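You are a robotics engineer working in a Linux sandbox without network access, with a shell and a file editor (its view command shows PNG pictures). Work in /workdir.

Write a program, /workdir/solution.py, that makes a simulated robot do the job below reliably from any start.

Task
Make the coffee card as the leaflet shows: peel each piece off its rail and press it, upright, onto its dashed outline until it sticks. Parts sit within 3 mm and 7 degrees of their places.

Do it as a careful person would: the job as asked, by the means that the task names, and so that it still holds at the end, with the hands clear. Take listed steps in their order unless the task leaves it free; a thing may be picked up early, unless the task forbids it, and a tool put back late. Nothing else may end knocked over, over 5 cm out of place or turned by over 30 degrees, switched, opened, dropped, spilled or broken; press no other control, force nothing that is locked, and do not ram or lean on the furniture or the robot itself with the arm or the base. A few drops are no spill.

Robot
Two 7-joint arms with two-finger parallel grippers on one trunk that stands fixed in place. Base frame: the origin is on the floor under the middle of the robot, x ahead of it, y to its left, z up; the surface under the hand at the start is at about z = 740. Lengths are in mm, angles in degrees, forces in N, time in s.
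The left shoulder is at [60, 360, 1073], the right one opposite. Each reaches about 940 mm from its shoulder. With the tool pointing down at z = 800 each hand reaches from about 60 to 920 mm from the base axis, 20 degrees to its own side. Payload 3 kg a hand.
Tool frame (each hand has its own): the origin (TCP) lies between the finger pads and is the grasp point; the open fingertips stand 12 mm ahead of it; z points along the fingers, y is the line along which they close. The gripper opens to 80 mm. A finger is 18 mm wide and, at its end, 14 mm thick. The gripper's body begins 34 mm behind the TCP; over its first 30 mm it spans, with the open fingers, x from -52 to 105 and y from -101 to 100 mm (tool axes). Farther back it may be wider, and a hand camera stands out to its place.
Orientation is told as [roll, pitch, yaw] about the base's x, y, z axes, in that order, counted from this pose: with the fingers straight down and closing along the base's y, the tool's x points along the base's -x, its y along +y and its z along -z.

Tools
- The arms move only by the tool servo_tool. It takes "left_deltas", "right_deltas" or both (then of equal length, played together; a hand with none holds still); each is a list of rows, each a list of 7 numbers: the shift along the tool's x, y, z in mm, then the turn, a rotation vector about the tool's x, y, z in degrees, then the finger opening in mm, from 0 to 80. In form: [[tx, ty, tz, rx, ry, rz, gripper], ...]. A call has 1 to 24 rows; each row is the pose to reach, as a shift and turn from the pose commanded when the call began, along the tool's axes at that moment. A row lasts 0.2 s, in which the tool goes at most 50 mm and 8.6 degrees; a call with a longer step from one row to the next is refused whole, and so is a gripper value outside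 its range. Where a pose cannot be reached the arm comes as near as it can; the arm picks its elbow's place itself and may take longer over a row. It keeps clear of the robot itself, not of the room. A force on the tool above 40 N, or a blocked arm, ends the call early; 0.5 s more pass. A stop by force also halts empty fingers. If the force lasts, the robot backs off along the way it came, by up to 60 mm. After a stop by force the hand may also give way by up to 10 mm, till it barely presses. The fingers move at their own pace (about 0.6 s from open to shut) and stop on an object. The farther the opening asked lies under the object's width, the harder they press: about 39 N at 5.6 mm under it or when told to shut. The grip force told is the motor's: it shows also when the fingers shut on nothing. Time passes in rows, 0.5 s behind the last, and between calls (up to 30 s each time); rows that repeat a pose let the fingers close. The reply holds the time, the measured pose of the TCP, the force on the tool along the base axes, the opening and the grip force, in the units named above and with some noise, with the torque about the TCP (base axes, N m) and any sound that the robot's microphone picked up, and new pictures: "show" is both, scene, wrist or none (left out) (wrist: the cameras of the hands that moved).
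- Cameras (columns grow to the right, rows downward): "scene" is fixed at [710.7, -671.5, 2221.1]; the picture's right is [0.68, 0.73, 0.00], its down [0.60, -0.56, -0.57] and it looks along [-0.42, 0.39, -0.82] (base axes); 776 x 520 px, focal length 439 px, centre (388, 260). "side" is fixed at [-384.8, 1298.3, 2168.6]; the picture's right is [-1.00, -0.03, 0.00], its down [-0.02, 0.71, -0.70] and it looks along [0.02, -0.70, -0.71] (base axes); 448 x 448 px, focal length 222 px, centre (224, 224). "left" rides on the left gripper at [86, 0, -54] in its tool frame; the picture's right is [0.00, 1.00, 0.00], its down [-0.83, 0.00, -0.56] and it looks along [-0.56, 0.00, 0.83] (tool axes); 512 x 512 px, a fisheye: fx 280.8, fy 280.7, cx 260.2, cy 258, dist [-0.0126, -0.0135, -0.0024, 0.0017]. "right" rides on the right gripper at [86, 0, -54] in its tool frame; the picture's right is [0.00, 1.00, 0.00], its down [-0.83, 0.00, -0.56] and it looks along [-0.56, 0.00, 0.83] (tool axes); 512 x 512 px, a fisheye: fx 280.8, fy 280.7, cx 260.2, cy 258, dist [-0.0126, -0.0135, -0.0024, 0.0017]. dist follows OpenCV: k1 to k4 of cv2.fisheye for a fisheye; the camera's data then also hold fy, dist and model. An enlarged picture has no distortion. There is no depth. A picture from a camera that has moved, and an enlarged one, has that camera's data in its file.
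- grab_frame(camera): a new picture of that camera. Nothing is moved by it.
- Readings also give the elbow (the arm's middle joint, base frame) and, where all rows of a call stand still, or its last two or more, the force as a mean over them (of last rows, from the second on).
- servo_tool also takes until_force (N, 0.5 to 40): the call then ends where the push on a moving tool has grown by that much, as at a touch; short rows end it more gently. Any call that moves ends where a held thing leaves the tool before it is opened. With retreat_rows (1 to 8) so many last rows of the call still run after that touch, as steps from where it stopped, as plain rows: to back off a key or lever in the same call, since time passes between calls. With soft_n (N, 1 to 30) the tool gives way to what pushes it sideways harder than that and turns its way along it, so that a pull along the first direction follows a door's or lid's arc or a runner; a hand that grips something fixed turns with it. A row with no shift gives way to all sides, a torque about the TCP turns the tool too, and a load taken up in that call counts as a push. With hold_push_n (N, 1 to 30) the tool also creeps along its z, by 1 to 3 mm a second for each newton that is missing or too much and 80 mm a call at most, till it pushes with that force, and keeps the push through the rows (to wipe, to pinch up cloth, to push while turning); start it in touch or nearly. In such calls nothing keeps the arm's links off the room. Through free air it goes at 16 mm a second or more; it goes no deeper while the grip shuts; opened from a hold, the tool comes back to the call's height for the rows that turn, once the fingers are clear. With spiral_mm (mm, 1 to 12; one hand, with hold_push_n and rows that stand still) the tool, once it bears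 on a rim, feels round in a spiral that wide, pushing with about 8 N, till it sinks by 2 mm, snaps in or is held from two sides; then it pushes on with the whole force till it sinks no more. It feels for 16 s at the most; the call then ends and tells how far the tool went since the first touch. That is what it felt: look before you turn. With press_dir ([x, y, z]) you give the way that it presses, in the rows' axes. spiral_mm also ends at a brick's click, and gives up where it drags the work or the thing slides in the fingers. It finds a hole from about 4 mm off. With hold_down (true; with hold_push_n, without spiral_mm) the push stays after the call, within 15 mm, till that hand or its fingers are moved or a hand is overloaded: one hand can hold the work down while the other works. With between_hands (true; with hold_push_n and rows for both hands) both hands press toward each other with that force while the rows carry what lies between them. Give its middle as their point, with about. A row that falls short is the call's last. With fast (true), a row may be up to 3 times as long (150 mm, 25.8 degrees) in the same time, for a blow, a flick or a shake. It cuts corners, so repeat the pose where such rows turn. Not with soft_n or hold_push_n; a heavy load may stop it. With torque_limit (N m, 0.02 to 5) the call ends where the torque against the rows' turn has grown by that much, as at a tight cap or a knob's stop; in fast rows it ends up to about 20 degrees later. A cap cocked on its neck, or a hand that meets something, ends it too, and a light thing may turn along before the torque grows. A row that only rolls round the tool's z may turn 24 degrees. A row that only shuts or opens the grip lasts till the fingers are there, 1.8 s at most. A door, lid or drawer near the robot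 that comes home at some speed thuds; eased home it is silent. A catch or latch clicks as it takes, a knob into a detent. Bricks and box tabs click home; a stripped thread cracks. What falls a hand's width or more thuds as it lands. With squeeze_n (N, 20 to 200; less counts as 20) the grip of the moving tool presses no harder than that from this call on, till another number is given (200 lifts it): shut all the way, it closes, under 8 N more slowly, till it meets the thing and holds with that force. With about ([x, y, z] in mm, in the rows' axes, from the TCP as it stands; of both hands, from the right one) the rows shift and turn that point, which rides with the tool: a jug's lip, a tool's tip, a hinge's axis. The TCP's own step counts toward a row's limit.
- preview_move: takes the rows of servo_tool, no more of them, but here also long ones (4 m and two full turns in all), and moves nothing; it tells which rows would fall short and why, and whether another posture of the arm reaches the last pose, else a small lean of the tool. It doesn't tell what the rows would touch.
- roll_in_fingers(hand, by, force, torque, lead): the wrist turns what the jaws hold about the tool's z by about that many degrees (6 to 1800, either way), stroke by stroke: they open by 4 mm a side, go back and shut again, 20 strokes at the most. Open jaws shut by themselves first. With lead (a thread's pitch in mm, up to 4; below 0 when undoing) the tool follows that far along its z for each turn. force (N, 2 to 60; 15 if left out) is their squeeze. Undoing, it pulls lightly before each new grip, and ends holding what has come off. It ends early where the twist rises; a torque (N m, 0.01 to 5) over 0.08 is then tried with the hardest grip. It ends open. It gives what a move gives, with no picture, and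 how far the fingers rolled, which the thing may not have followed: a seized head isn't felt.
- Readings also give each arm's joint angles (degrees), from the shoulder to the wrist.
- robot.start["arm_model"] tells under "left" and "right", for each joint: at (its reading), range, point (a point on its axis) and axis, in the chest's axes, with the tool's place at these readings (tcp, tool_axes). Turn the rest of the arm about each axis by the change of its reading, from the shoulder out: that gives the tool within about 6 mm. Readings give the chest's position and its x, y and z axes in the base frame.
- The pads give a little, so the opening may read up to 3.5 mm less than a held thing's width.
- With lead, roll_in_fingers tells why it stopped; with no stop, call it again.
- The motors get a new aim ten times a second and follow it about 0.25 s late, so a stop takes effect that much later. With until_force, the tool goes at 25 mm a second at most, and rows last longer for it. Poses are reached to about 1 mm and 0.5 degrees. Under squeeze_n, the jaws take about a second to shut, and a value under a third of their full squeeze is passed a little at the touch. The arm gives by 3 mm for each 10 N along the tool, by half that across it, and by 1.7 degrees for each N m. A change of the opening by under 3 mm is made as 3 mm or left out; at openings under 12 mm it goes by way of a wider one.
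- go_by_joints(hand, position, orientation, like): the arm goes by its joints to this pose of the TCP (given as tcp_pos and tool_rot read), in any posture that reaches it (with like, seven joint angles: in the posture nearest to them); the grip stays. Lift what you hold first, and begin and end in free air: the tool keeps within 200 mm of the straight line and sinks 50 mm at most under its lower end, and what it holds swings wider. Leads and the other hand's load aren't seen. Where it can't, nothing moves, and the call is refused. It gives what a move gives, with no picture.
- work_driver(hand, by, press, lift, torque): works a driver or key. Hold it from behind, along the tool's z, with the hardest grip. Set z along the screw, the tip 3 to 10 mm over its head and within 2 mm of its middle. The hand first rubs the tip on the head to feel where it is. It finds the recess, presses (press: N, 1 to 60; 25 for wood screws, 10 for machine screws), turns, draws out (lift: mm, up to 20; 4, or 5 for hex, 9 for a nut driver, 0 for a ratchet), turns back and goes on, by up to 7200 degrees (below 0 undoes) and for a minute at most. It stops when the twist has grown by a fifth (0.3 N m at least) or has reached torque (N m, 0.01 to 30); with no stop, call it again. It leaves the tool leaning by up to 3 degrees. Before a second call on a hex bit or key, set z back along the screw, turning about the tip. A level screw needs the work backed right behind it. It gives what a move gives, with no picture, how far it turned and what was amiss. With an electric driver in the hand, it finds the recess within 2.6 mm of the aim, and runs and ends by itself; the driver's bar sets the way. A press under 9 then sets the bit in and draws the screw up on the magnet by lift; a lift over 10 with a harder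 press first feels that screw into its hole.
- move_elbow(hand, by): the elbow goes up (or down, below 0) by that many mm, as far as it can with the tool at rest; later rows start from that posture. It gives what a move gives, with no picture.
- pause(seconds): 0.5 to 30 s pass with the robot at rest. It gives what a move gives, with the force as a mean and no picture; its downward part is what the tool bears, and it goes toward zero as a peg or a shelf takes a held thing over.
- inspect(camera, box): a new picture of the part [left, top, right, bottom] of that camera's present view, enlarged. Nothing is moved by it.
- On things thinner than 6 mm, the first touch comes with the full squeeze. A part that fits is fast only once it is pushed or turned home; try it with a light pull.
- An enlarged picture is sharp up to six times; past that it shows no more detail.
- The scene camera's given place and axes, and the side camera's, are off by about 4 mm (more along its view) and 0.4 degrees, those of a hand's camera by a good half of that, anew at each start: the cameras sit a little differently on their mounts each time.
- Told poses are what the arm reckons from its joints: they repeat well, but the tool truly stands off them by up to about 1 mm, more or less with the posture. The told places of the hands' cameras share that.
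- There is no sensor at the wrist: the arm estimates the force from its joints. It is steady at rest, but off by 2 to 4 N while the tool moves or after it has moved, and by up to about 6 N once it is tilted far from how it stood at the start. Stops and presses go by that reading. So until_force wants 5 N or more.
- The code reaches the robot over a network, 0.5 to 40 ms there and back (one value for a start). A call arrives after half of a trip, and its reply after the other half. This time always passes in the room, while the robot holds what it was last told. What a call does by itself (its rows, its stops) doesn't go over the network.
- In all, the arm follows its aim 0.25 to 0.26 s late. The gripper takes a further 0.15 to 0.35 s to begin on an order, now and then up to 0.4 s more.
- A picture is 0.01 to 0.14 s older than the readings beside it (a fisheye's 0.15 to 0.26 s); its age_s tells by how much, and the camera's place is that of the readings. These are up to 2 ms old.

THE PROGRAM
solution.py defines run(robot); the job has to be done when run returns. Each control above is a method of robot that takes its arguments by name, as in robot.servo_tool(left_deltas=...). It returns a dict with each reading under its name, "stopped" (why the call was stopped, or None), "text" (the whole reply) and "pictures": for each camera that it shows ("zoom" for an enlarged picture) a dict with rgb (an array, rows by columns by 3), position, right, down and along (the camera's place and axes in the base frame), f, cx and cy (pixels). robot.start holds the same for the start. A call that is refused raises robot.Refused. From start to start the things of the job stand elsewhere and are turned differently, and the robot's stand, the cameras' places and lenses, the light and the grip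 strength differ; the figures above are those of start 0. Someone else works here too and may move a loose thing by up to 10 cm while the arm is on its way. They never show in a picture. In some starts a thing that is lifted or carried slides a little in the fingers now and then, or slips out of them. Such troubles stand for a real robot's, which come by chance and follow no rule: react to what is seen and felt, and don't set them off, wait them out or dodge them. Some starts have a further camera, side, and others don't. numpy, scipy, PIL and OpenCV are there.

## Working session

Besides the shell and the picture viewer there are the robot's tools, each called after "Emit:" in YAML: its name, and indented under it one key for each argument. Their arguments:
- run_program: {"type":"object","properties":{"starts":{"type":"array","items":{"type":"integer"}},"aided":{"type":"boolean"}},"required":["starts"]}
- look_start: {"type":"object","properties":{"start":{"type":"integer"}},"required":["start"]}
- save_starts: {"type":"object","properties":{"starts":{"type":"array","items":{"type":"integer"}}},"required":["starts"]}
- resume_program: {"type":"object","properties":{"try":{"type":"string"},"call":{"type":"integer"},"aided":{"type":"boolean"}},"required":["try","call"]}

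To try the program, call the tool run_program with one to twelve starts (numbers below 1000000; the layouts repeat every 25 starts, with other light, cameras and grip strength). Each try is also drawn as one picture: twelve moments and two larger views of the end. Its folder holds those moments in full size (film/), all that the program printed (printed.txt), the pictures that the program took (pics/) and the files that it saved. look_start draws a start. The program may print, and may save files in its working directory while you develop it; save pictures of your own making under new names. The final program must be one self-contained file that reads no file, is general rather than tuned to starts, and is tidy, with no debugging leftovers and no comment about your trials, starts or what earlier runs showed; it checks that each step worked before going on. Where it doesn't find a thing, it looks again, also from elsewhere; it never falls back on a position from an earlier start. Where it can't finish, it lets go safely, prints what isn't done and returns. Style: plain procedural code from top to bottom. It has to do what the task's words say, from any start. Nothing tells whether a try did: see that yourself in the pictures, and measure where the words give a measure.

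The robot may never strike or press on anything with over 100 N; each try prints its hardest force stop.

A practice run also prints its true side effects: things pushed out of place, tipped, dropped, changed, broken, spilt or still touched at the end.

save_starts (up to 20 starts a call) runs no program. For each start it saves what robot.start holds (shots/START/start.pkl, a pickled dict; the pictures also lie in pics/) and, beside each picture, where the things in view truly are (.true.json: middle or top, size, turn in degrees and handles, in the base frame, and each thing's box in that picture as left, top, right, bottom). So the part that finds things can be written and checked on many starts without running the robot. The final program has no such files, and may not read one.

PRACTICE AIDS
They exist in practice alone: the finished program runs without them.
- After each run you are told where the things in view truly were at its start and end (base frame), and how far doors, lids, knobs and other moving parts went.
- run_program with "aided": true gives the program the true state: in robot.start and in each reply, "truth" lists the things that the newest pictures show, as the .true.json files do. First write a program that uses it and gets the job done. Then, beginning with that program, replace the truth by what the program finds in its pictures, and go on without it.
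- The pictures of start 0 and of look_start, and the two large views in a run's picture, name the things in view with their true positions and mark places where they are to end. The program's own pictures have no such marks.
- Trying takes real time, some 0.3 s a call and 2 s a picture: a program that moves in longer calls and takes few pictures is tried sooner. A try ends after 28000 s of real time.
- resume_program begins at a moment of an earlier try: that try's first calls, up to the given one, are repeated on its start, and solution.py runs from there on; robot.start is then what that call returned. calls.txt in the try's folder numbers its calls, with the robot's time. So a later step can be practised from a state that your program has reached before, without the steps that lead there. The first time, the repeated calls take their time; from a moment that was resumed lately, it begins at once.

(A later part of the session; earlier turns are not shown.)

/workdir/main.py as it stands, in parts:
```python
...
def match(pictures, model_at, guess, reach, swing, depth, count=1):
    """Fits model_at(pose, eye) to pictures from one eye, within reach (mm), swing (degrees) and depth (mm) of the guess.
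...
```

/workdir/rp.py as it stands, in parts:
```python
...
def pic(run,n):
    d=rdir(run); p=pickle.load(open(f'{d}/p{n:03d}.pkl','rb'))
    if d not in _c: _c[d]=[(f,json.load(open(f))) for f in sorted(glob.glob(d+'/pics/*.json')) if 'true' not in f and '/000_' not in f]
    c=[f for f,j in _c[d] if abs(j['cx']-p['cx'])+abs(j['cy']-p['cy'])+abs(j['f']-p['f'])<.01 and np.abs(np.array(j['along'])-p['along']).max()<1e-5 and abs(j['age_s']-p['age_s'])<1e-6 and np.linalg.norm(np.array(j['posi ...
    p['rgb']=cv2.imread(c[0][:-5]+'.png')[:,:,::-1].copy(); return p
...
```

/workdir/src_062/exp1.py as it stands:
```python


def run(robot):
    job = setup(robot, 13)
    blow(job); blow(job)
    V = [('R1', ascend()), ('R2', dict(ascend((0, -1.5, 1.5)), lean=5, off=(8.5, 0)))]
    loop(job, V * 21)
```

View /workdir/runs/068_start34/film.png

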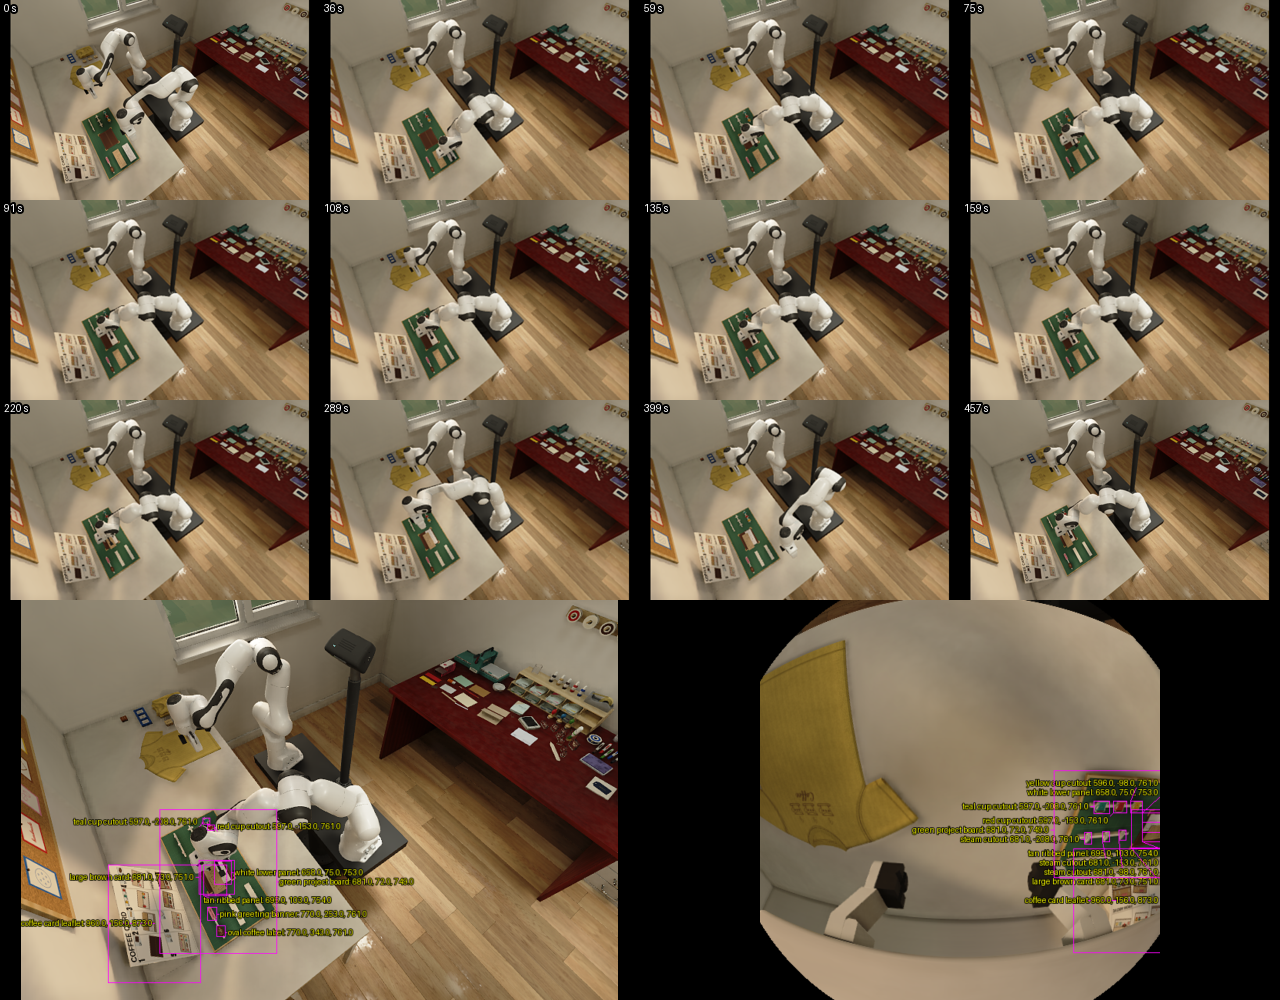

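```bash
cd /workdir && cat > slips.py <<'E'
import sys,glob,re,numpy as np
for f in sorted(glob.glob('runs/0*/log.txt')):
    L=open(f).read().split('\n'); name=None; n=0
    for i,l in enumerate(L):
        if re.match(r'^[a-z ]+ [lr]/',l): name=l
        if 'pick_up => [' in l: t0=float(l.split()[0]); p0=np.array(eval(re.search(r'\[.*?\]',L[i-1])[0])); n+=1
        if 'left the tool' in l and name:
            p=np.array(eval(re.search(r'\[.*?\]',l)[0]))
            print(f[5:16],name,'lift',n,'dt %.1f'%(float(l.split()[0])-t0),'rows',l.split()[2],re.search(r'row \d+',l)[0],'from pick',np.round(p-p0),'at',p)
        if 'held ' in l and 'shift' in l:
            s=np.array(eval(re.search(r'shift (\[.*?\])',l)[1]))
            if np.hypot(*s[:2])>2.5 or abs(s[3])>5: print('      slide',f[5:16],name,'lift',n,s)
E
python3 slips.py | awk '!(/0[3-6][0-9]_start(6|18)/)' | cut -c1-170 | tail -70
```

```text
029_start8/ steam r/90/0 lift 9 dt 36.7 rows 2 row 2 from pick [  0. -55. -25.  -0.] at [ 679.  -221.7  759.4   -0. ]
050_start15 banner l/0/0 lift 6 dt 2.0 rows 10 row 8 from pick [ -50. -157.   -5.    0.] at [770.2  80.9 779.4 -90.3]
050_start15 steam l/90/10 lift 8 dt 46.7 rows 2 row 2 from pick [ -92. -440.  -24.   90.] at [ 7.287e+02 -1.117e+02  7.598e+02 -3.000e-01]
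050_start15 steam r/90/0 lift 9 dt 49.1 rows 2 row 2 from pick [  0. -54. -26.  -0.] at [ 7.288e+02 -1.658e+02  7.590e+02 -4.000e-01]
      slide 050_start15 heart r/180/0 lift 13 [-1.50e-01  2.00e-02  0.00e+00 -3.59e+02]
050_start16 steam l/90/0 lift 7 dt 47.1 rows 2 row 2 from pick [ -89. -441.  -25.   90.] at [ 6.78e+02 -6.08e+01  7.59e+02 -2.00e-01]
050_start17 steam l/90/0 lift 7 dt 47.3 rows 3 row 1 from pick [ -92. -441.  -24.   90.] at [ 6.808e+02 -6.010e+01  7.602e+02 -6.000e-01]
050_start17 steam l/90/0 lift 8 dt 45.4 rows 2 row 2 from pick [ -0. -55. -25.   0.] at [ 6.802e+02 -1.144e+02  7.588e+02 -5.000e-01]
      slide 050_start17 steam l/90/0 lift 9 [-1.12  0.64  0.   -8.57]
      slide 050_start17 heart r/180/0 lift 12 [ 4.9000e-01  1.8000e-01  0.0000e+00 -3.5875e+02]
      slide 063_start19 yellow cup r/180/0 lift 3 [ 5.700e-01  2.400e-01  0.000e+00 -3.599e+02]
063_start19 steam r/90/0 lift 7 dt 62.6 rows 2 row 2 from pick [ -87. -496.  -25.   90.] at [ 6.806e+02 -2.162e+02  7.591e+02  3.000e-01]
063_start19 steam r/90/0 lift 9 dt 58.3 rows 2 row 2 from pick [  0. 110. -25.   0.] at [ 6.807e+02 -1.608e+02  7.593e+02  4.000e-01]
      slide 063_start19 heart r/180/0 lift 12 [ 3.1000e-01 -6.0000e-02  0.0000e+00 -3.5899e+02]
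      slide 063_start19 heart r/180/0 lift 13 [ 4.100e-01  4.000e-02  0.000e+00 -3.599e+02]
063_start20 tan panel l/0/0 lift 2 dt 1.2 rows 12 row 4 from pick [  1. -94.  -1.   0.] at [681.2 191.7 783.4 -90. ]
      slide 063_start20 heart r/180/0 lift 13 [  0.8    1.09   0.   358.39]
      slide 063_start20 heart r/180/0 lift 13 [-2.4000e-01 -3.0000e-01  0.0000e+00 -3.5824e+02]
      slide 063_start20 heart r/180/0 lift 14 [2.0000e-02 2.0000e-02 0.0000e+00 3.5907e+02]
      slide 063_start21 yellow cup r/180/0 lift 3 [ 1.8000e-01  1.2000e-01  0.0000e+00 -3.5987e+02]
063_start21 steam l/90/0 lift 7 dt 60.4 rows 2 row 2 from pick [ -89. -440.  -24.   90.] at [ 680.1 -110.1  759.3   -0. ]
063_start21 steam r/90/0 lift 9 dt 55.3 rows 2 row 2 from pick [  1. -55. -25.   0.] at [ 6.811e+02 -2.199e+02  7.591e+02  2.000e-01]
      slide 063_start21 heart r/180/0 lift 12 [-3.0000e-02 -3.4000e-01  0.0000e+00  3.5943e+02]
063_start22 steam r/90/0 lift 7 dt 64.4 rows 2 row 2 from pick [ -93. -496.  -25.   90.] at [ 6.784e+02 -2.148e+02  7.591e+02 -5.000e-01]
063_start22 steam r/90/0 lift 8 dt 57.4 rows 2 row 2 from pick [  1.  55. -25.  -0.] at [ 6.791e+02 -1.600e+02  7.593e+02 -7.000e-01]
      slide 063_start22 heart r/180/0 lift 11 [  -1.7     0.4     0.   -359.81]
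      slide 063_start22 heart r/180/0 lift 11 [-1.6000e-01  9.0000e-02  0.0000e+00  3.5971e+02]
      slide 063_start22 heart r/180/0 lift 13 [-3.5000e-01  1.0400e+00  0.0000e+00  3.5974e+02]
066_start25 steam l/90/0 lift 7 dt 73.0 rows 2 row 2 from pick [ -94. -441.  -24.   90.] at [ 6.800e+02 -1.106e+02  7.592e+02 -1.000e-01]
066_start25 steam r/90/0 lift 8 dt 77.4 rows 2 row 2 from pick [  -1. -109.  -25.   -0.] at [ 6.787e+02 -2.198e+02  7.587e+02 -4.000e-01]
066_start25 steam r/90/0 lift 9 dt 73.7 rows 2 row 2 from pick [  2.  55. -25.   0.] at [ 6.802e+02 -1.650e+02  7.586e+02 -4.000e-01]
      slide 066_start25 heart r/180/0 lift 13 [   1.17    1.56    0.   -359.18]
066_start26 steam l/90/0 lift 7 dt 73.7 rows 2 row 2 from pick [ -90. -441.  -25.   90.] at [681.1 -11.1 759.1  -0. ]
066_start26 steam l/90/0 lift 8 dt 73.9 rows 2 row 2 from pick [ -0. -55. -25.   0.] at [681.1 -65.7 759.   -0. ]
066_start26 steam l/90/0 lift 9 dt 70.8 rows 2 row 2 from pick [ -0. -55. -25.   0.] at [ 6.804e+02 -1.208e+02  7.591e+02  1.000e-01]
      slide 066_start26 heart r/180/0 lift 12 [  -0.49    0.69    0.   -359.16]
066_start28 steam r/90/10 lift 7 dt 77.6 rows 2 row 2 from pick [ -89. -552.  -24.   90.] at [ 7.302e+02 -2.708e+02  7.603e+02 -3.000e-01]
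      slide 066_start28 heart r/180/0 lift 11 [-3.8000e-01  1.9000e-01  0.0000e+00  3.5944e+02]
      slide 066_start28 heart r/180/0 lift 12 [3.1000e-01 2.0000e-01 0.0000e+00 3.5895e+02]
      slide 066_start28 heart r/180/0 lift 12 [ 6.1000e-01  5.0000e-02  0.0000e+00 -3.5913e+02]
      slide 066_start28 heart r/180/0 lift 13 [ 2.6000e-01 -1.8000e-01  0.0000e+00  3.5864e+02]
      slide 066_start29 teal cup r/180/0 lift 4 [ 1.3000e-01  1.2200e+00  0.0000e+00 -3.5946e+02]
066_start29 steam l/90/10 lift 7 dt 72.2 rows 2 row 2 from pick [ -92. -440.  -24.   90.] at [ 730.9 -110.   759.4   -0.9]
      slide 066_start29 heart r/180/0 lift 12 [-3.3000e-01  1.3600e+00  0.0000e+00  3.5915e+02]
066_start30 steam l/90/0 lift 7 dt 71.2 rows 2 row 2 from pick [ -90. -438.  -25.   90.] at [ 6.795e+02 -1.099e+02  7.589e+02 -1.000e-01]
066_start30 steam r/90/0 lift 8 dt 74.0 rows 2 row 2 from pick [  1. -56. -24.  -0.] at [ 6.805e+02 -1.654e+02  7.589e+02 -5.000e-01]
066_start30 steam r/90/0 lift 9 dt 71.8 rows 2 row 2 from pick [ -1. -55. -24.   0.] at [ 6.792e+02 -2.202e+02  7.591e+02 -5.000e-01]
      slide 066_start30 heart r/180/0 lift 12 [-2.6000e-01  7.2000e-01  0.0000e+00  3.5853e+02]
      slide 066_start30 heart r/180/0 lift 12 [ 7.7000e-01  1.3000e-01  0.0000e+00 -3.5874e+02]
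      slide 066_start32 teal cup l/0/0 lift 4 [-4.02 -0.35  0.    0.58]
066_start32 steam l/90/0 lift 8 dt 69.7 rows 2 row 2 from pick [  0. -54. -24.   0.] at [ 7.291e+02 -6.440e+01  7.590e+02  4.000e-01]
      slide 066_start32 heart l/90/15 lift 11 [-0.72 -0.03  0.   11.93]
068_start27 steam l/90/0 lift 7 dt 71.4 rows 2 row 2 from pick [ -91. -441.  -25.   90.] at [ 6.794e+02 -1.108e+02  7.589e+02 -1.000e-01]
      slide 068_start31 banner l/0/0 lift 6 [-2.57  0.99  0.    0.6 ]
068_start31 heart r/180/0 lift 11 dt 2.0 rows 18 row 8 from pick [-50. 172.  -1.   0.] at [706.7 -47.5 782.   89.6]
      slide 068_start31 heart r/180/0 lift 12 [ 1.0000e-01  2.0000e-01  0.0000e+00 -3.5964e+02]
      slide 068_start31 heart r/180/0 lift 14 [2.6000e-01 1.6500e+00 0.0000e+00 3.5878e+02]
      slide 068_start33 yellow cup r/180/0 lift 3 [ 4.0000e-02 -2.2000e-01  0.0000e+00 -3.5976e+02]
      slide 068_start33 yellow cup r/180/0 lift 3 [-1.4000e-01 -4.0000e-02  0.0000e+00  3.5995e+02]
068_start33 steam l/90/0 lift 7 dt 71.3 rows 2 row 2 from pick [ -87. -442.  -25.   90.] at [ 6.803e+02 -1.102e+02  7.597e+02 -2.000e-01]
068_start33 steam r/90/0 lift 9 dt 70.6 rows 2 row 2 from pick [ -0. -54. -25.   0.] at [ 680.1 -220.3  758.9   -0. ]
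      slide 068_start33 heart r/180/0 lift 11 [ 1.6000e-01 -7.0000e-02  0.0000e+00  3.5905e+02]
      slide 068_start33 heart r/180/0 lift 13 [1.7000e-01 2.0000e-02 0.0000e+00 3.5964e+02]
068_start34 tan panel l/0/0 lift 2 dt 2.3 rows 12 row 10 from pick [  -1. -225.   -4.    0.] at [676.9 109.2 779.7 -89.5]
068_start35 steam l/90/0 lift 7 dt 70.8 rows 2 row 2 from pick [ -92. -442.  -24.   90.] at [ 6.825e+02 -6.090e+01  7.589e+02 -1.000e-01]
      slide 068_start35 steam l/90/0 lift 8 [  1.59   0.35   0.   -12.59]
068_start35 steam r/90/0 lift 8 dt 74.0 rows 2 row 2 from pick [ -1. -55. -26.  -0.] at [ 6.819e+02 -1.158e+02  7.584e+02 -6.000e-01]
068_start35 steam r/90/0 lift 9 dt 68.7 rows 2 row 2 from pick [ -1. -55. -25.  -0.] at [ 6.803e+02 -1.712e+02  7.585e+02 -7.000e-01]
      slide 068_start35 heart r/180/5 lift 11 [ -0.85   0.82   0.   359.68]
068_start36 tan panel l/0/0 lift 2 dt 2.5 rows 12 row 11 from pick [  -1. -225.   -4.   -0.] at [677.9  10.8 779.8 -90. ]
```

```bash
cd /workdir && python3 slips.py | grep -v slide | awk '{for(i=1;i<=NF;i++) if($i=="dt" && $(i+1)<20) print}' | cut -c1-150; grep -n -B6 -A4 "left the tool" runs/068_start33/log.txt | head -30 | cut -c1-190; grep -c LINEFAIL runs/*/sum.txt | grep -v ":0"
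```

```text
019_start3/ yellow cup r/180/0 lift 7 dt 1.4 rows 6 row 5 from pick [55. 97. -5. -0.] at [698.3 -62.3 778.8  89.6]
019_start7/ steam l/90/0 lift 14 dt 17.5 rows 2 row 2 from pick [ 18. 217. -30.  -1.] at [ 7.494e+02  9.640e+01  7.539e+02 -7.000e-01]
020_start12 teal cup r/180/0 lift 7 dt 2.3 rows 14 row 9 from pick [ 46. 197.  -3.   0.] at [691.4 -22.8 780.8  91.1]
021_start1/ teal cup l/0/0 lift 4 dt 2.2 rows 14 row 10 from pick [ 48. 208.  -4.  -0.] at [646.4  87.7 780.6 -90.1]
050_start15 banner l/0/0 lift 6 dt 2.0 rows 10 row 8 from pick [ -50. -157.   -5.    0.] at [770.2  80.9 779.4 -90.3]
063_start20 tan panel l/0/0 lift 2 dt 1.2 rows 12 row 4 from pick [  1. -94.  -1.   0.] at [681.2 191.7 783.4 -90. ]
068_start31 heart r/180/0 lift 11 dt 2.0 rows 18 row 8 from pick [-50. 172.  -1.   0.] at [706.7 -47.5 782.   89.6]
068_start34 tan panel l/0/0 lift 2 dt 2.3 rows 12 row 10 from pick [  -1. -225.   -4.    0.] at [676.9 109.2 779.7 -89.5]
068_start36 tan panel l/0/0 lift 2 dt 2.5 rows 12 row 11 from pick [  -1. -225.   -4.   -0.] at [677.9  10.8 779.8 -90. ]
754- 689.5     fit steam pic 43 [0.97] [679.95, -110.64, 762.8, -90.2] dz 3.2 guess [679.51, -112.65, 759.6, -90.7] t 0.1
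755- 690.6          l 2 [680.6, -111.4, 773.6, -0.2] err [0.5, -0.8, 1.0, -0.0] F [0.3, 0.1, 1.3] gap 21.3 0.1  
756- 691.5          l 2 [679.8, -111.2, 764.5, -0.2] err [-0.5, -0.4, -0.1, -0.0] F [1.3, 0.0, 0.7] gap 21.3 0.3  
757- 693.6          l 16 [680.0, -111.3, 759.5, -0.2] err [-0.1, -0.4, 13.9, -0.0] F [1.1, -0.7, 2.0] gap 21.3 0.1 stopped in row 8 (left hand): TOUCH 
758- 694.4          l 1 [680.2, -110.2, 759.7, -0.2] err [-0.0, 0.4, -0.0, -0.0] F [1.4, -1.5, 1.9] gap 21.3 0.0  
759- 695.8          l 2 [680.3, -110.1, 759.7, -0.2] err [0.1, 0.5, -0.0, -0.0] F [1.4, -1.4, 1.8] gap 17.4 0.1  
760: 697.3          l 2 [680.3, -110.2, 759.7, -0.2] err [0.1, 0.4, 0.0, -0.0] F [1.3, -1.3, 1.9] gap 13.4 36.0 stopped in row 2 (left hand): the held thing left the tool 
761- 698.4          l 3 [680.3, -110.2, 763.3, -0.2] err [0.1, 0.3, -0.2, -0.0] F [1.0, -1.2, 1.1] gap 13.4 36.1  
762- 699.5          l 3 [679.7, -109.8, 784.3, -0.2] err [-0.5, 0.6, -0.2, -0.0] F [1.1, 0.6, 0.7] gap 13.4 36.1  
763- 699.5   pick_up => [-0.08, -0.44, 2.8, -90.0] mat 751.5 
764- 699.5   line_up ...
--
933- 838.0     fit steam pic 53 [0.96] [680.09, -220.3, 762.25, -89.8] dz 3.25 guess [678.9, -223.48, 759.0, -91.01] t 0.1
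934- 839.0          r 2 [680.5, -220.1, 771.9, -0.0] err [0.2, 0.2, -0.1, -0.2] F [-2.0, -1.8, 1.8] gap 22.0 0.0  
935- 840.0          r 2 [680.4, -220.2, 764.2, -0.0] err [0.0, 0.0, 0.2, -0.2] F [-2.1, -1.0, 0.9] gap 22.0 0.1  
936- 842.0          r 16 [680.1, -220.3, 758.9, -0.0] err [-0.3, -0.1, 13.9, -0.2] F [-1.4, -1.5, 1.5] gap 22.0 0.0 stopped in row 7 (right hand): TOUCH 
937- 842.7          r 1 [680.2, -220.3, 758.9, -0.0] err [-0.2, -0.0, -0.2, -0.2] F [-1.6, -1.5, 1.7] gap 22.0 0.0  
938- 843.8          r 2 [680.1, -220.3, 758.9, -0.0] err [-0.3, -0.0, -0.2, -0.2] F [-1.4, -1.4, 1.4] gap 18.0 0.0  
939: 845.1          r 2 [680.1, -220.3, 758.9, -0.0] err [-0.3, -0.0, -0.2, -0.2] F [-1.4, -1.3, 1.1] gap 13.4 35.2 stopped in row 2 (right hand): the held thing left the tool 
940- 846.2          r 3 [680.2, -220.1, 762.9, -0.0] err [-0.2, 0.2, 0.0, -0.2] F [-1.5, -0.7, -0.3] gap 13.4 35.7  
941- 847.4          r 3 [680.0, -220.0, 783.4, -0.0] err [-0.3, 0.2, -0.5, -0.2] F [-0.9, 0.3, -0.3] gap 13.4 34.9  
942- 847.4   pick_up => [0.32, 0.0, 3.0, -89.8] mat 750.9 
943- 847.4   line_up ...
runs/021_start1/sum.txt:1
runs/050_start15/sum.txt:1
runs/055_start18/sum.txt:1
runs/056_start18/sum.txt:1
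runs/057_start18/sum.txt:1
runs/062_start18/sum.txt:1
runs/063_start20/sum.txt:1
runs/068_start31/sum.txt:1
runs/068_start34/sum.txt:1
runs/068_start36/sum.txt:1
```

```bash
cd /workdir && cat t26.py; ls runs/068_start34/pics | head -100 | tr '\n' ' '; python3 - <<'E'
from rp import *
ims=[cv2.resize(pic(r,n)['rgb'][:,:,::-1],(512,512)) for r,n in (('068_start34',21),('068_start34',29),('068_start34',44),('068_start36',22),('068_start36',38),('068_start36',46))]
cv2.imwrite('my/a.png',np.vstack([np.hstack(ims[:3]),np.hstack(ims[3:])]))
E
```

```text
from rp import *
import sys
ims=[]
for a in sys.argv[1:]:
    run,n=a.split(':'); p=pic(run,int(n)); ims.append(cv2.resize(p['rgb'],(480,480),interpolation=cv2.INTER_AREA))
while len(ims)%3: ims.append(ims[0]*0)
cv2.imwrite('my/a.png',np.vstack([np.hstack(ims[i:i+3]) for i in range(0,len(ims),3)])[:,:,::-1])
000_left.json 000_left.png 000_right.json 000_right.png 000_scene.json 000_scene.png 000_side.json 000_side.png 001_left.json 001_left.png 002_right.json 002_right.png 006_left.json 006_left.png 007_zoom.json 007_zoom.png 008_zoom.json 008_zoom.png 009_zoom.json 009_zoom.png 010_zoom.json 010_zoom.png 011_zoom.json 011_zoom.png 012_zoom.json 012_zoom.png 015_zoom.json 015_zoom.png 027_zoom.json 027_zoom.png 031_zoom.json 031_zoom.png 036_zoom.json 036_zoom.png 148_zoom.json 148_zoom.png 150_zoom.json 150_zoom.png 165_left.json 165_left.png 166_zoom.json 166_zoom.png 167_zoom.json 167_zoom.png 168_zoom.json 168_zoom.png 169_zoom.json 169_zoom.png 170_zoom.json 170_zoom.png 171_zoom.json 171_zoom.png 174_zoom.json 174_zoom.png 187_left.json 187_left.png 188_zoom.json 188_zoom.png 189_zoom.json 189_zoom.png 190_zoom.json 190_zoom.png 191_zoom.json 191_zoom.png 192_zoom.json 192_zoom.png 193_zoom.json 193_zoom.png 196_zoom.json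 196_zoom.png 209_left.json 209_left.png 210_zoom.json 210_zoom.png 211_zoom.json 211_zoom.png 212_zoom.json 212_zoom.png 213_zoom.json 213_zoom.png 214_zoom.json 214_zoom.png 215_zoom.json 215_zoom.png 217_left.json 217_left.png 218_zoom.json 218_zoom.png 219_zoom.json 219_zoom.png 220_zoom.json 220_zoom.png 221_zoom.json 221_zoom.png 222_zoom.json 222_zoom.png 223_zoom.json 223_zoom.png 227_zoom.json 227_zoom.png 
```

View /workdir/my/a.png

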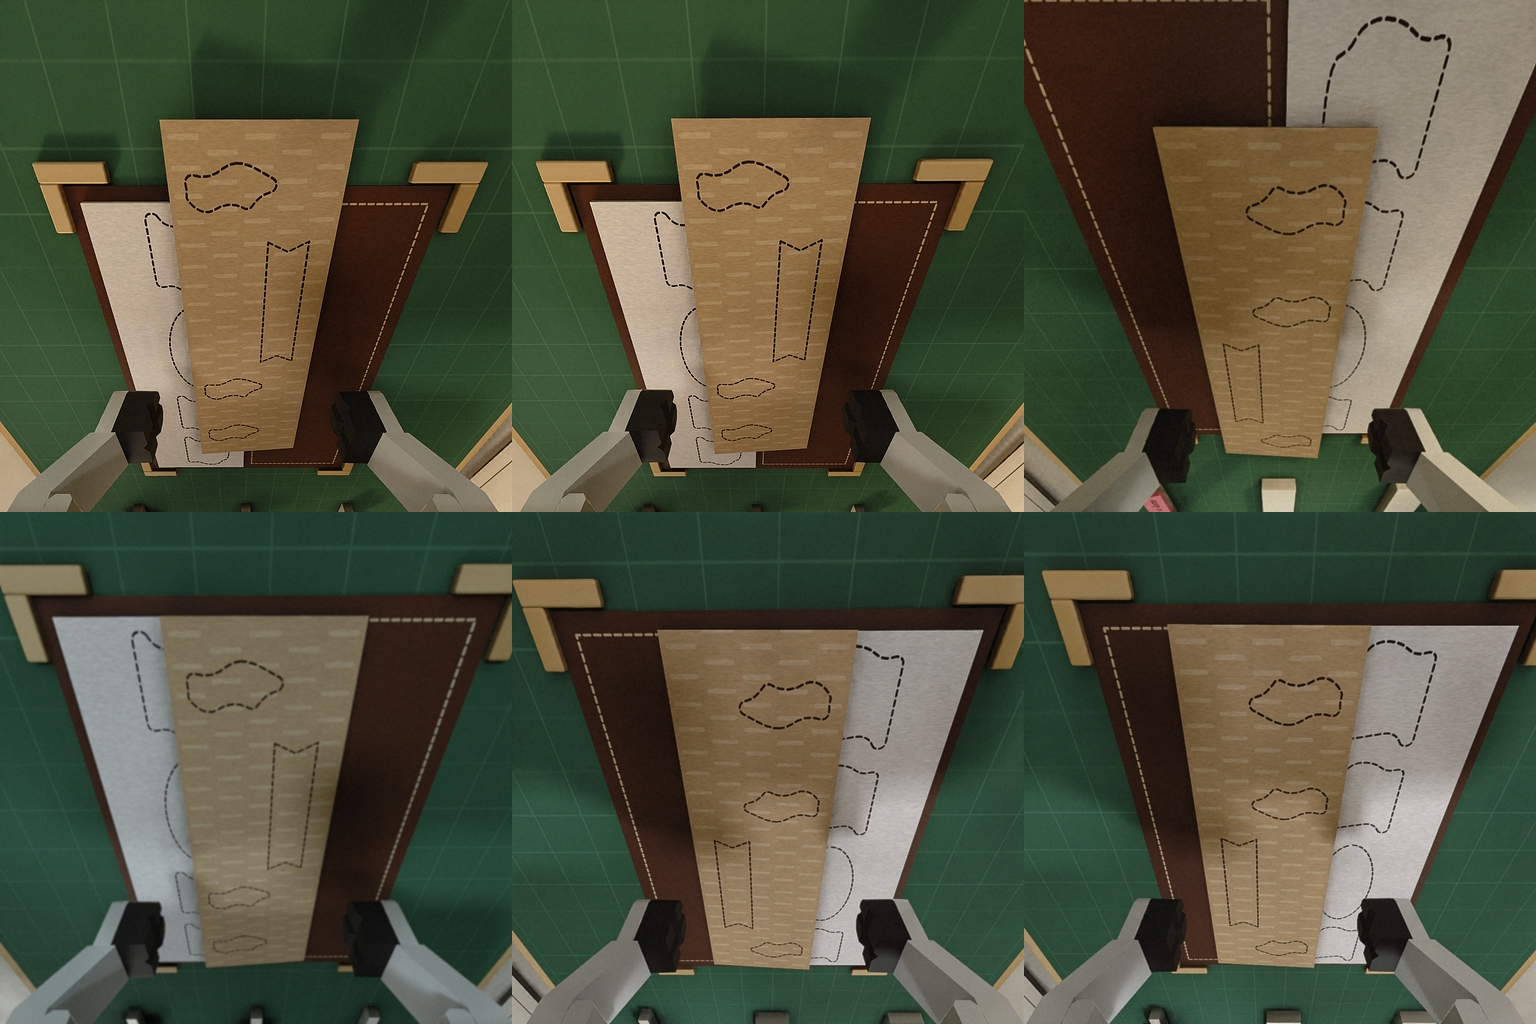

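```bash
cd /workdir && cat src/loop.py src/exptail.py src/exp1.py; grep -n "18[3-9]\.\|^1[5-7][0-9] " runs/068_start36/calls.txt | sed -n 1,30p
```

```text
def lean_for(job, pose, hand, yaw):
    return min([w for w in ways_to_hold(job, [pose], 'uv') if w[1:3] == (hand, yaw)], default=[15])[-1]


def look_at(job, piece, hand, yaw):
    pose = pose_on_card(job, piece); keep = piece.offset
    job.opening[hand] = 30; travel(job, hand, at_height(pose + [0, 0, 0, yaw], job.mat + 33), lean_for(job, pose, hand, yaw))
    picture = picture_of_outline(job, hand, piece.parent, pose_on_card(job, piece.parent))
    find_parent(job, picture, piece.parent, leave_out=piece.parent)
    for p in (piece.parent, piece):
        sc, w = fit([picture], p, pose_on_card(job, p), 7, 15, leave_out=piece)[0]
        p.offset = relative(pose_on_card(job, p.parent), w)
    return np.r_[piece.parent.offset[:2], piece.offset[:2]]


_twist = [False]; _sf = set_fingers
def set_fingers(job, hand, opening):
    _sf(job, hand, opening)
    if _twist[0] and 0 < opening < _twist[0] - 1:
        _twist[0] = False
        _twist.append(0); k = 1 if len(_twist) % 2 else -1
        play(job, hand, [[0, 0, 0, 0, 0, a * k] for a in (5, 10, 10, 5, 0, 0)])


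def relay(job, piece, hand, yaw):
    look_at(job, piece, hand, yaw); pose = pose_on_card(job, piece); width = 2 * piece.kind.half[1]
    piece.stuck = False; piece.offset = None; _twist[0] = width
    ok = hover(job, hand, pose, yaw, lean_for(job, pose, hand, yaw), width) and transfer(job, piece, pose, hand, yaw, width)
    piece.stuck = True; piece.offset = piece.slot.copy(); _twist[0] = False
    return ok


def variant(job, piece, hand, yaw, lean=0, off=(0, 0), depth=7, rest=5, how=None):
    pose = pose_on_card(job, piece)
    job.lean[hand] = lean = max(lean, lean_for(job, pose, hand, yaw))
    spot = compose(compose(pose, np.array([0, 0, sag(lean), yaw])), np.array([*off, 0, 0]))
    set_fingers(job, hand, 0.0)
    if how: return 'lean %d %s' % (lean, how(job, hand, spot))
    move(job, hand, raised(spot, 10), step=20.0, rest=0); move(job, hand, raised(spot, 3), step=4.0, rest=2)
    idle = np.array(job.reading[hand + '_ft_force'])
    touch_down(job, hand, spot[2] - 7)
    inward = job.shoulder[hand][:2] - spot[:2]
    direction = np.array([*0.29 * inward / np.linalg.norm(inward), -1, 0])
    surface = tips_of(*job.aim[hand])
    move(job, hand, surface + depth * direction, step=1.0, rest=rest)
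    out = 'lean %d F%.0f at %s' % (lean, job.reading[hand + '_ft_force'][2] - idle[2], np.round(relative(pose + [0, 0, 0, yaw], hand_pose(job, hand))[:3], 1).tolist())
    move(job, hand, surface - 1.5 * direction, step=1.0, rest=1)
    move_to_height(job, hand, spot[2] + 10, step=5.0, rest=0)
    return out


def loop(job, plan, hand='right', yaw=180, which=(10, 11, 12)):
    bonded = dict.fromkeys(which, True); res = {}; plan = list(plan)
    while plan:
        todo = []
        for i in which:
            if not plan: break
            piece = job.pieces[i]; label, kw = plan.pop(0)
            fresh = bonded[i] or np.linalg.norm((piece.offset - piece.slot)[:2]) > 4.2
            if fresh and not relay(job, piece, hand, yaw):
                plan.append((label, kw)); label, kw = 'void', dict(depth=4)
            look_at(job, piece, hand, yaw)
            info = '' if kw is None else variant(job, piece, hand, yaw, **kw)
            todo.append((i, label, ('R ' if fresh else 'L ') + info, look_at(job, piece, hand, yaw)))
        blow(job, hand='left' if job.board[1] > 30 else 'right')
        for i, label, info, a in todo:
            d = look_at(job, job.pieces[i], hand, yaw) - a; cup, heart = np.linalg.norm(d[:2]), np.linalg.norm(d[2:])
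            mark = ('+' if heart < 0.9 else 'X' if heart > 1.4 else '?') + ('c' if cup > 1.4 else '')
            bonded[i] = mark[0] != 'X'
            res.setdefault(label, []).append(mark); L('TRIAL', label, i, mark, info, 'cup %.1f heart %.1f' % (cup, heart), 'off', (a[2:] - job.pieces[i].slot[:2]))
    for label, marks in res.items(): print(label, ' '.join(marks))


def script(*calls, inward=0.29):
    """Each call is a list of depths below the nominal surface."""
    def how(job, hand, spot):
        move(job, hand, raised(spot, 10), step=20.0, rest=0); move(job, hand, raised(spot, 2.5), step=4.0, rest=3)
        idle = np.array(job.reading[hand + '_ft_force']); out = []
        v = job.shoulder[hand][:2] - spot[:2]; v = inward * v / np.linalg.norm(v); axes = job.aim[hand][1]
        at = lambda d: np.r_[v * max(d, 0), -d]
        now = -2.5
        for depths in calls:
            play(job, hand, [np.r_[axes.T @ (at(d) - at(now)), 0, 0, 0] for d in depths]); now = depths[-1]
            out.append('%s@%.1f' % (np.round(np.array(job.reading[hand + '_ft_force']) - idle).astype(int).tolist(), hand_pose(job, hand)[2] - spot[2]))
        job.aim[hand] = (job.aim[hand][0] + at(now) - at(-2.5), axes)
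        move_to_height(job, hand, spot[2] + 10, step=5.0, rest=0)
        return ' '.join(out).replace(', ', ',')
    return dict(how=how)


def ramp(a, b, n): return list(np.linspace(a, b, n + 1)[1:])


def chain(job, plan, hand='right', yaw=180, which=(10, 11, 12)):
    """No re-laying: the state before each press is known from the last blow."""
    state = dict.fromkeys(which, '?'); res = {}
    for label, kw in plan:
        todo = []
        for i in which:
            piece = job.pieces[i]; a = look_at(job, piece, hand, yaw); info = ''
            if kw is not None:
                info = variant(job, piece, hand, yaw, **kw); a = look_at(job, piece, hand, yaw)
            todo.append((i, info, a))
        blow(job, hand='left' if job.board[1] > 30 else 'right')
        for i, info, a in todo:
            d = look_at(job, job.pieces[i], hand, yaw) - a; cup, heart = np.linalg.norm(d[:2]), np.linalg.norm(d[2:])
            mark = ('+' if heart < 0.9 else 'X' if heart > 1.4 else '?')
            res.setdefault(label, []).append(state[i] + mark + ('c' if cup > 1.4 else '')); L('TRIAL', label, i, state[i] + mark, info, 'cup %.1f heart %.1f' % (cup, heart), 'off', 0)
            state[i] = mark
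    for label, marks in res.items(): print(label, ' '.join(marks))


def ascend(shifts=(0,), first=-1.4, step=0.4, until=5.0, hold=4):
    def how(job, hand, spot):
        move(job, hand, raised(spot, 10), step=20.0, rest=0); move(job, hand, raised(spot, 2.5), step=4.0, rest=3)
        idle = job.reading[hand + '_ft_force'][2]; out = []
        v = job.shoulder[hand][:2] - spot[:2]; v = 0.29 * v / np.linalg.norm(v); axes = job.aim[hand][1]
        at = lambda d, s: np.r_[v * max(d, 0) + turned([s, 0], spot[3]), -d]
        now = at(-2.5, 0); s0 = 0
        for k in range(16):
            d = first + step * k; s = shifts[k % len(shifts)]
            pts = [at(-2.5, s0), at(-2.5, s0), at(-2.5, s), at(-2.5, s)] + [at(d, s)] * hold
            play(job, hand, [np.r_[axes.T @ (p - now), 0, 0, 0] for p in pts]); now = pts[-1]; s0 = s
            f = job.reading[hand + '_ft_force'][2] - idle; out.append('%.0f' % f)
            if f > until: break
        play(job, hand, [np.r_[axes.T @ (at(-2.5, s0) - now), 0, 0, 0]] * 2)
        job.aim[hand] = (job.aim[hand][0] + at(-2.5, s0) - at(-2.5, 0), axes)
        move_to_height(job, hand, spot[2] + 10, step=5.0, rest=0)
        return ','.join(out)
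    return dict(how=how)


def setup(robot, stuck, start=None):
    start = start or robot.start
    card = new_piece("card"); pieces = []
    for name, onto, u, v in LEAFLET:
        pieces.append(new_piece(name, next(piece for piece in [card, *pieces] if piece.name == onto), (u, v)))
    for p in (pieces[:stuck] if isinstance(stuck, int) else [pieces[i] for i in stuck]): p.stuck = True; p.offset = p.slot.copy()
    shoulder = {h: np.array([60., 360. * s, 1073.]) for h, s in SIDES.items()}
    job = SimpleNamespace(robot=robot, reading=start, shoulder=shoulder, card=card, pieces=pieces, card_pose=None,
                          loose={}, mat=751., board=np.array([700., 80, 751, -90]), parked=set(),
                          opening=dict.fromkeys(SIDES, 80.0), lean=dict.fromkeys(SIDES, 0.0), mount={}, mount_error={})
    job.aim = {hand: tool(job, hand) for hand in SIDES}; _J[0] = job; job.mat_felt = dict.fromkeys(SIDES, job.mat)
    for hand in SIDES:
        park(job, hand); set_fingers(job, hand, 80); set_fingers(job, hand, 80); calibrate(job, hand)
    survey(job, 'left')
    return job


def grip_on_card(job, piece):
    pose = pose_on_card(job, piece)
    cost, hand, yaw, lean = min(ways_to_hold(job, [pose], piece.kind.across))
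    width = 2 * piece.kind.half[1 if yaw % 180 == 0 else 0]
    hover(job, hand, pose, yaw, lean, width); _cp(job, piece, hand); pose = pose_on_card(job, piece)
    g = compose(pose, np.array([0, 0, 0, yaw]))
    move(job, hand, raised(g, 10), step=10.); move(job, hand, raised(g, 2), step=4.); touch_down(job, hand, g[2] - 8)
    g = at_height(g, hand_pose(job, hand)[2] + 0.2); move(job, hand, g, step=2.)
    set_fingers(job, hand, width + 2); set_fingers(job, hand, width - 2)
    return hand, g, width, pose


def lift_test(job, piece, ups=(0, 2, 4, 8)):
    hand, g, width, pose = grip_on_card(job, piece); out = []
    for up in ups:
        move(job, hand, raised(g, up), step=1., rest=3)
        take_picture(job, hand, corners(pose, piece.kind.half + 60))
        r = job.reading; out.append('%d: z%.1f F%.1f g%.0f p%d' % (up, hand_pose(job, hand)[2] - g[2], r[hand + '_ft_force'][2], r[hand + '_grip_force'], _npic[0]))
    move(job, hand, g, step=1., rest=1); set_fingers(job, hand, width + 6); lift_clear(job, hand)
    print(piece.name, ' | '.join(out))


def shear_test(job, piece, label, steps=(0, 0.8, 1.6, 2.6, -0.8, -1.6, -2.6)):
    hand, g, width, pose = grip_on_card(job, piece); out = []; top = job.pieces[0]; base = None
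    g = raised(g, 0.2); along = turned([0, 1], g[3])
    for d in steps:
        move(job, hand, compose(g, np.array([0, d, 0, 0])), step=0.5, rest=3)
        p = take_picture(job, hand, corners(pose, piece.kind.half + 60))
        sc, q = fit([p], top, pose_on_card(job, top) if base is None else base, 4, 2, leave_out=piece)[0]
        base = q if base is None else base
        out.append('%.1f: card %.1f F%.1f' % ((hand_pose(job, hand) - g)[:2] @ along, (q - base)[:2] @ along, np.array(job.reading[hand + '_ft_force'][:2]) @ along))
    move(job, hand, g, step=1., rest=1); set_fingers(job, hand, width + 6); lift_clear(job, hand)
    print(label, piece.name, ' | '.join(out))


def nudge_test(job, piece, label, sign=1, steps=(0, 2, 2.6, 3.0, 3.4, 3.8, 4.2, 4.6, 5.0, 5.5)):
    pose = pose_on_card(job, piece)
    cost, hand, yaw, lean = min(ways_to_hold(job, [pose], piece.kind.across))
    width = 2 * piece.kind.half[1 if yaw % 180 == 0 else 0]
    hover(job, hand, pose, yaw, lean, width); _cp(job, piece, hand); pose = pose_on_card(job, piece)
    g = compose(pose, np.array([0, 0, 0, yaw]))
    move(job, hand, raised(g, 10), step=10.); move(job, hand, raised(g, 2), step=4.); touch_down(job, hand, g[2] - 8)
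    g = at_height(g, hand_pose(job, hand)[2] + 0.8); move(job, hand, g, step=2.)
    top = piece.parent if piece.parent.parent is None or piece.parent.parent.parent is None else piece.parent.parent
    base = pbase = None; along = turned([0, 1], g[3]); out = []
    if (along @ [1, 0] if abs(along[0]) > 0.5 else along[1]) < 0: sign = -sign
    along = along * sign
    for d in steps:
        move(job, hand, compose(g, np.array([0, sign * d, 0, 0])), step=0.5, rest=3)
        r = job.reading
        p = take_picture(job, hand, corners(pose, piece.kind.half + 50))
        sc, q = fit([p], top, pose_on_card(job, top) if base is None else base, 4, 2, leave_out=piece)[0]
        sc2, w = fit([p], piece, pose if pbase is None else pbase, 5, 8)[0]
        if base is None: base, pbase, f0 = q, w, np.array(r[hand + '_ft_force'][:2]) @ along
        out.append('%.1f: pc %.1f card %.1f F%.1f' % ((hand_pose(job, hand) - g)[:2] @ along, (w - pbase)[:2] @ along, (q - base)[:2] @ along, np.array(r[hand + '_ft_force'][:2]) @ along))
    move(job, hand, compose(g, np.array([0, sign * (steps[-1] - 3), 0, 0])), step=1., rest=1); lift_clear(job, hand)
    _cp(job, piece, hand)
    print(label, piece.name, np.round(along), ' | '.join(out))
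    return hand, yaw


def flip_test(job, piece):
    pose = pose_on_card(job, piece); hand, yaw, width = 'left', 0, 56.0
    hover(job, hand, pose, yaw, 0.0, width); _cp(job, piece, hand); pose = pose_on_card(job, piece)
    g = pose.copy()
    move(job, hand, raised(g, 10), step=10.); move(job, hand, raised(g, 2), step=4.); touch_down(job, hand, g[2] - 8)
    g = at_height(g, hand_pose(job, hand)[2] + 0.1); move(job, hand, g, step=2.)
    set_fingers(job, hand, width + 2); set_fingers(job, hand, width - 4)
    move(job, hand, raised(g, 12), step=1.5); up = g + [-120, 100, 230, 0]; move(job, hand, up, step=15., rest=3)
    take_picture(job, hand); n = [_npic[0]]
    for lean in (40, 80):
        job.lean[hand] = lean; move(job, hand, up, rest=5); take_picture(job, hand); n.append(_npic[0])
    print('flip', n, job.reading['left_tool_rot'], job.reading['left_finger_gap'])
    job.lean[hand] = 0; move(job, hand, up, rest=3); move(job, hand, raised(g, 14), step=15., rest=3); touch_down(job, hand, g[2] + 0.5)
    set_fingers(job, hand, width + 6); lift_clear(job, hand)


PROFILE = [[(16, 2.0, 10), (0, 2.5, 0)]]
def push_profile(job, hand, spot):
    move(job, hand, raised(spot, 10), step=20.0, rest=0)
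    move(job, hand, raised(spot, 3), step=4.0, rest=2)
    idle = np.array(job.reading[hand + "_ft_force"]); out = []
    touch_down(job, hand, spot[2] - 7)
    inward = job.shoulder[hand][:2] - spot[:2]
    direction = np.array([*0.29 * inward / np.linalg.norm(inward), -1, 0])
    surface = tips_of(*job.aim[hand])
    for depth, step, rest in PROFILE[0]:
        move(job, hand, surface + depth * direction, step=step, rest=rest)
        out.append('%.0f' % (job.reading[hand + "_ft_force"][2] - idle[2]))
        if VERBOSE: print(job.reading['text'][-300:], [t for t in job.reading.get('truth', []) if 'oval' in str(t)])
    move_to_height(job, hand, spot[2] + 10, step=5.0, rest=0)
    _ev('F' + ','.join(out)); _forces.append(','.join(out))
    return True
VERBOSE = False; _forces = []


def tilt_test(job, panel, tilt=38):
    pose = pose_on_card(job, panel); hand, yaw, width = 'left', 0, 56.0
    hover(job, hand, pose, yaw, 0.0, width); _cp(job, panel, hand); pose = pose_on_card(job, panel)
    g = pose.copy()
    move(job, hand, raised(g, 10), step=10.); move(job, hand, raised(g, 2), step=4.); touch_down(job, hand, g[2] - 8)
    g = at_height(g, hand_pose(job, hand)[2] + 0.1); move(job, hand, g, step=2.)
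    set_fingers(job, hand, width + 2); set_fingers(job, hand, width - 4)
    held = relative(hand_pose(job, hand), pose)
    move(job, hand, raised(g, 12), step=1.5); up = g + [0, 0, 110, 0]; move(job, hand, up, step=15., rest=3)
    def look():
        now = compose(hand_pose(job, hand), held); p = take_picture(job, hand, corners(now, panel.kind.half + 15)); p['blind'] = []; r = []
        def walk(q, at):
            for c in q.children:
                if c.stuck:
                    sc, w = fit([p], c, compose(at, c.offset), 2, 3)[0]; r.append((c.name[:2], sc, w)); walk(c, compose(at, c.offset))
        walk(panel, now); return r
    a = look()
    job.lean[hand] = tilt; move(job, hand, up, rest=3); job.lean[hand] = 0; move(job, hand, up, rest=4)
    b = look()
    print('tilt pics', _npic[0], ' '.join('%s:%.1f(%.1f>%.1f)' % (x[0], np.linalg.norm((x[2] - y[2])[:2]), x[1], y[1]) for x, y in zip(a, b)))
    move(job, hand, raised(g, 14), step=15., rest=3); touch_down(job, hand, g[2] + 0.5)
    set_fingers(job, hand, width + 6); lift_clear(job, hand)


def dab(job, piece, profile, hand='left', inward_part=0.28, yaw=0):
    pose = pose_on_card(job, piece)
    hover(job, hand, pose, yaw, 0.0, 40); _cp(job, piece, hand); spot = pose_on_card(job, piece) + [0, 0, 0, yaw]
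    set_fingers(job, hand, 0.0)
    move(job, hand, raised(spot, 10), step=20.0, rest=0)
    move(job, hand, raised(spot, 2), step=4.0, rest=3)
    idle = np.array(job.reading[hand + "_ft_force"]); out = []
    inward = job.shoulder[hand][:2] - spot[:2]
    direction = np.array([*inward_part * inward / np.linalg.norm(inward), -1, 0])
    surface = raised(spot, -0.2)
    move(job, hand, raised(surface, 0.5), step=1.0, rest=1)
    for depth, step, rest in profile:
        move(job, hand, surface + depth * direction if depth > 0 else raised(surface, -depth), step=step, rest=rest)
        out.append('%.1f:%.1f(z%.1f)' % (depth, job.reading[hand + "_ft_force"][2] - idle[2], hand_pose(job, hand)[2] - spot[2]))
    move_to_height(job, hand, spot[2] + 10, step=5.0, rest=0)
    job.opening[hand] = 50; lift_clear(job, hand)
    print(piece.name, piece.parent.name, ' '.join(out))


def run(robot):
    r = robot.servo_tool(right_deltas=[[0, 0, -z, 0, 0, 0, 0] for z in (1, 2, 4, 8, 14, 22, 30, 30)])
    job = setup(robot, 9, r)
    after(job, (7, 8))
140:140 184.1 s servo_tool
141:141 185.0 s servo_tool
142:142 186.1 s servo_tool
143:143 189.6 s servo_tool
144:144 189.6 s grab_frame
145:145 189.7 s inspect
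146:146 189.7 s inspect
147:147 189.8 s inspect
148:148 189.8 s inspect
149:149 189.8 s inspect
150:150 189.8 s inspect
151:151 217.1 s servo_tool
152:152 217.1 s inspect
153:153 219.8 s servo_tool
154:154 220.7 s servo_tool
155:155 222.3 s servo_tool
156:156 223.0 s servo_tool
157:157 224.3 s servo_tool
158:158 225.6 s servo_tool
159:159 226.5 s servo_tool
160:160 227.9 s servo_tool
161:161 229.2 s servo_tool
162:162 231.0 s servo_tool
163:163 234.5 s servo_tool
164:164 234.5 s grab_frame
165:165 234.7 s inspect
166:166 234.7 s inspect
167:167 234.7 s inspect
168:168 234.7 s inspect
169:169 234.7 s inspect
```

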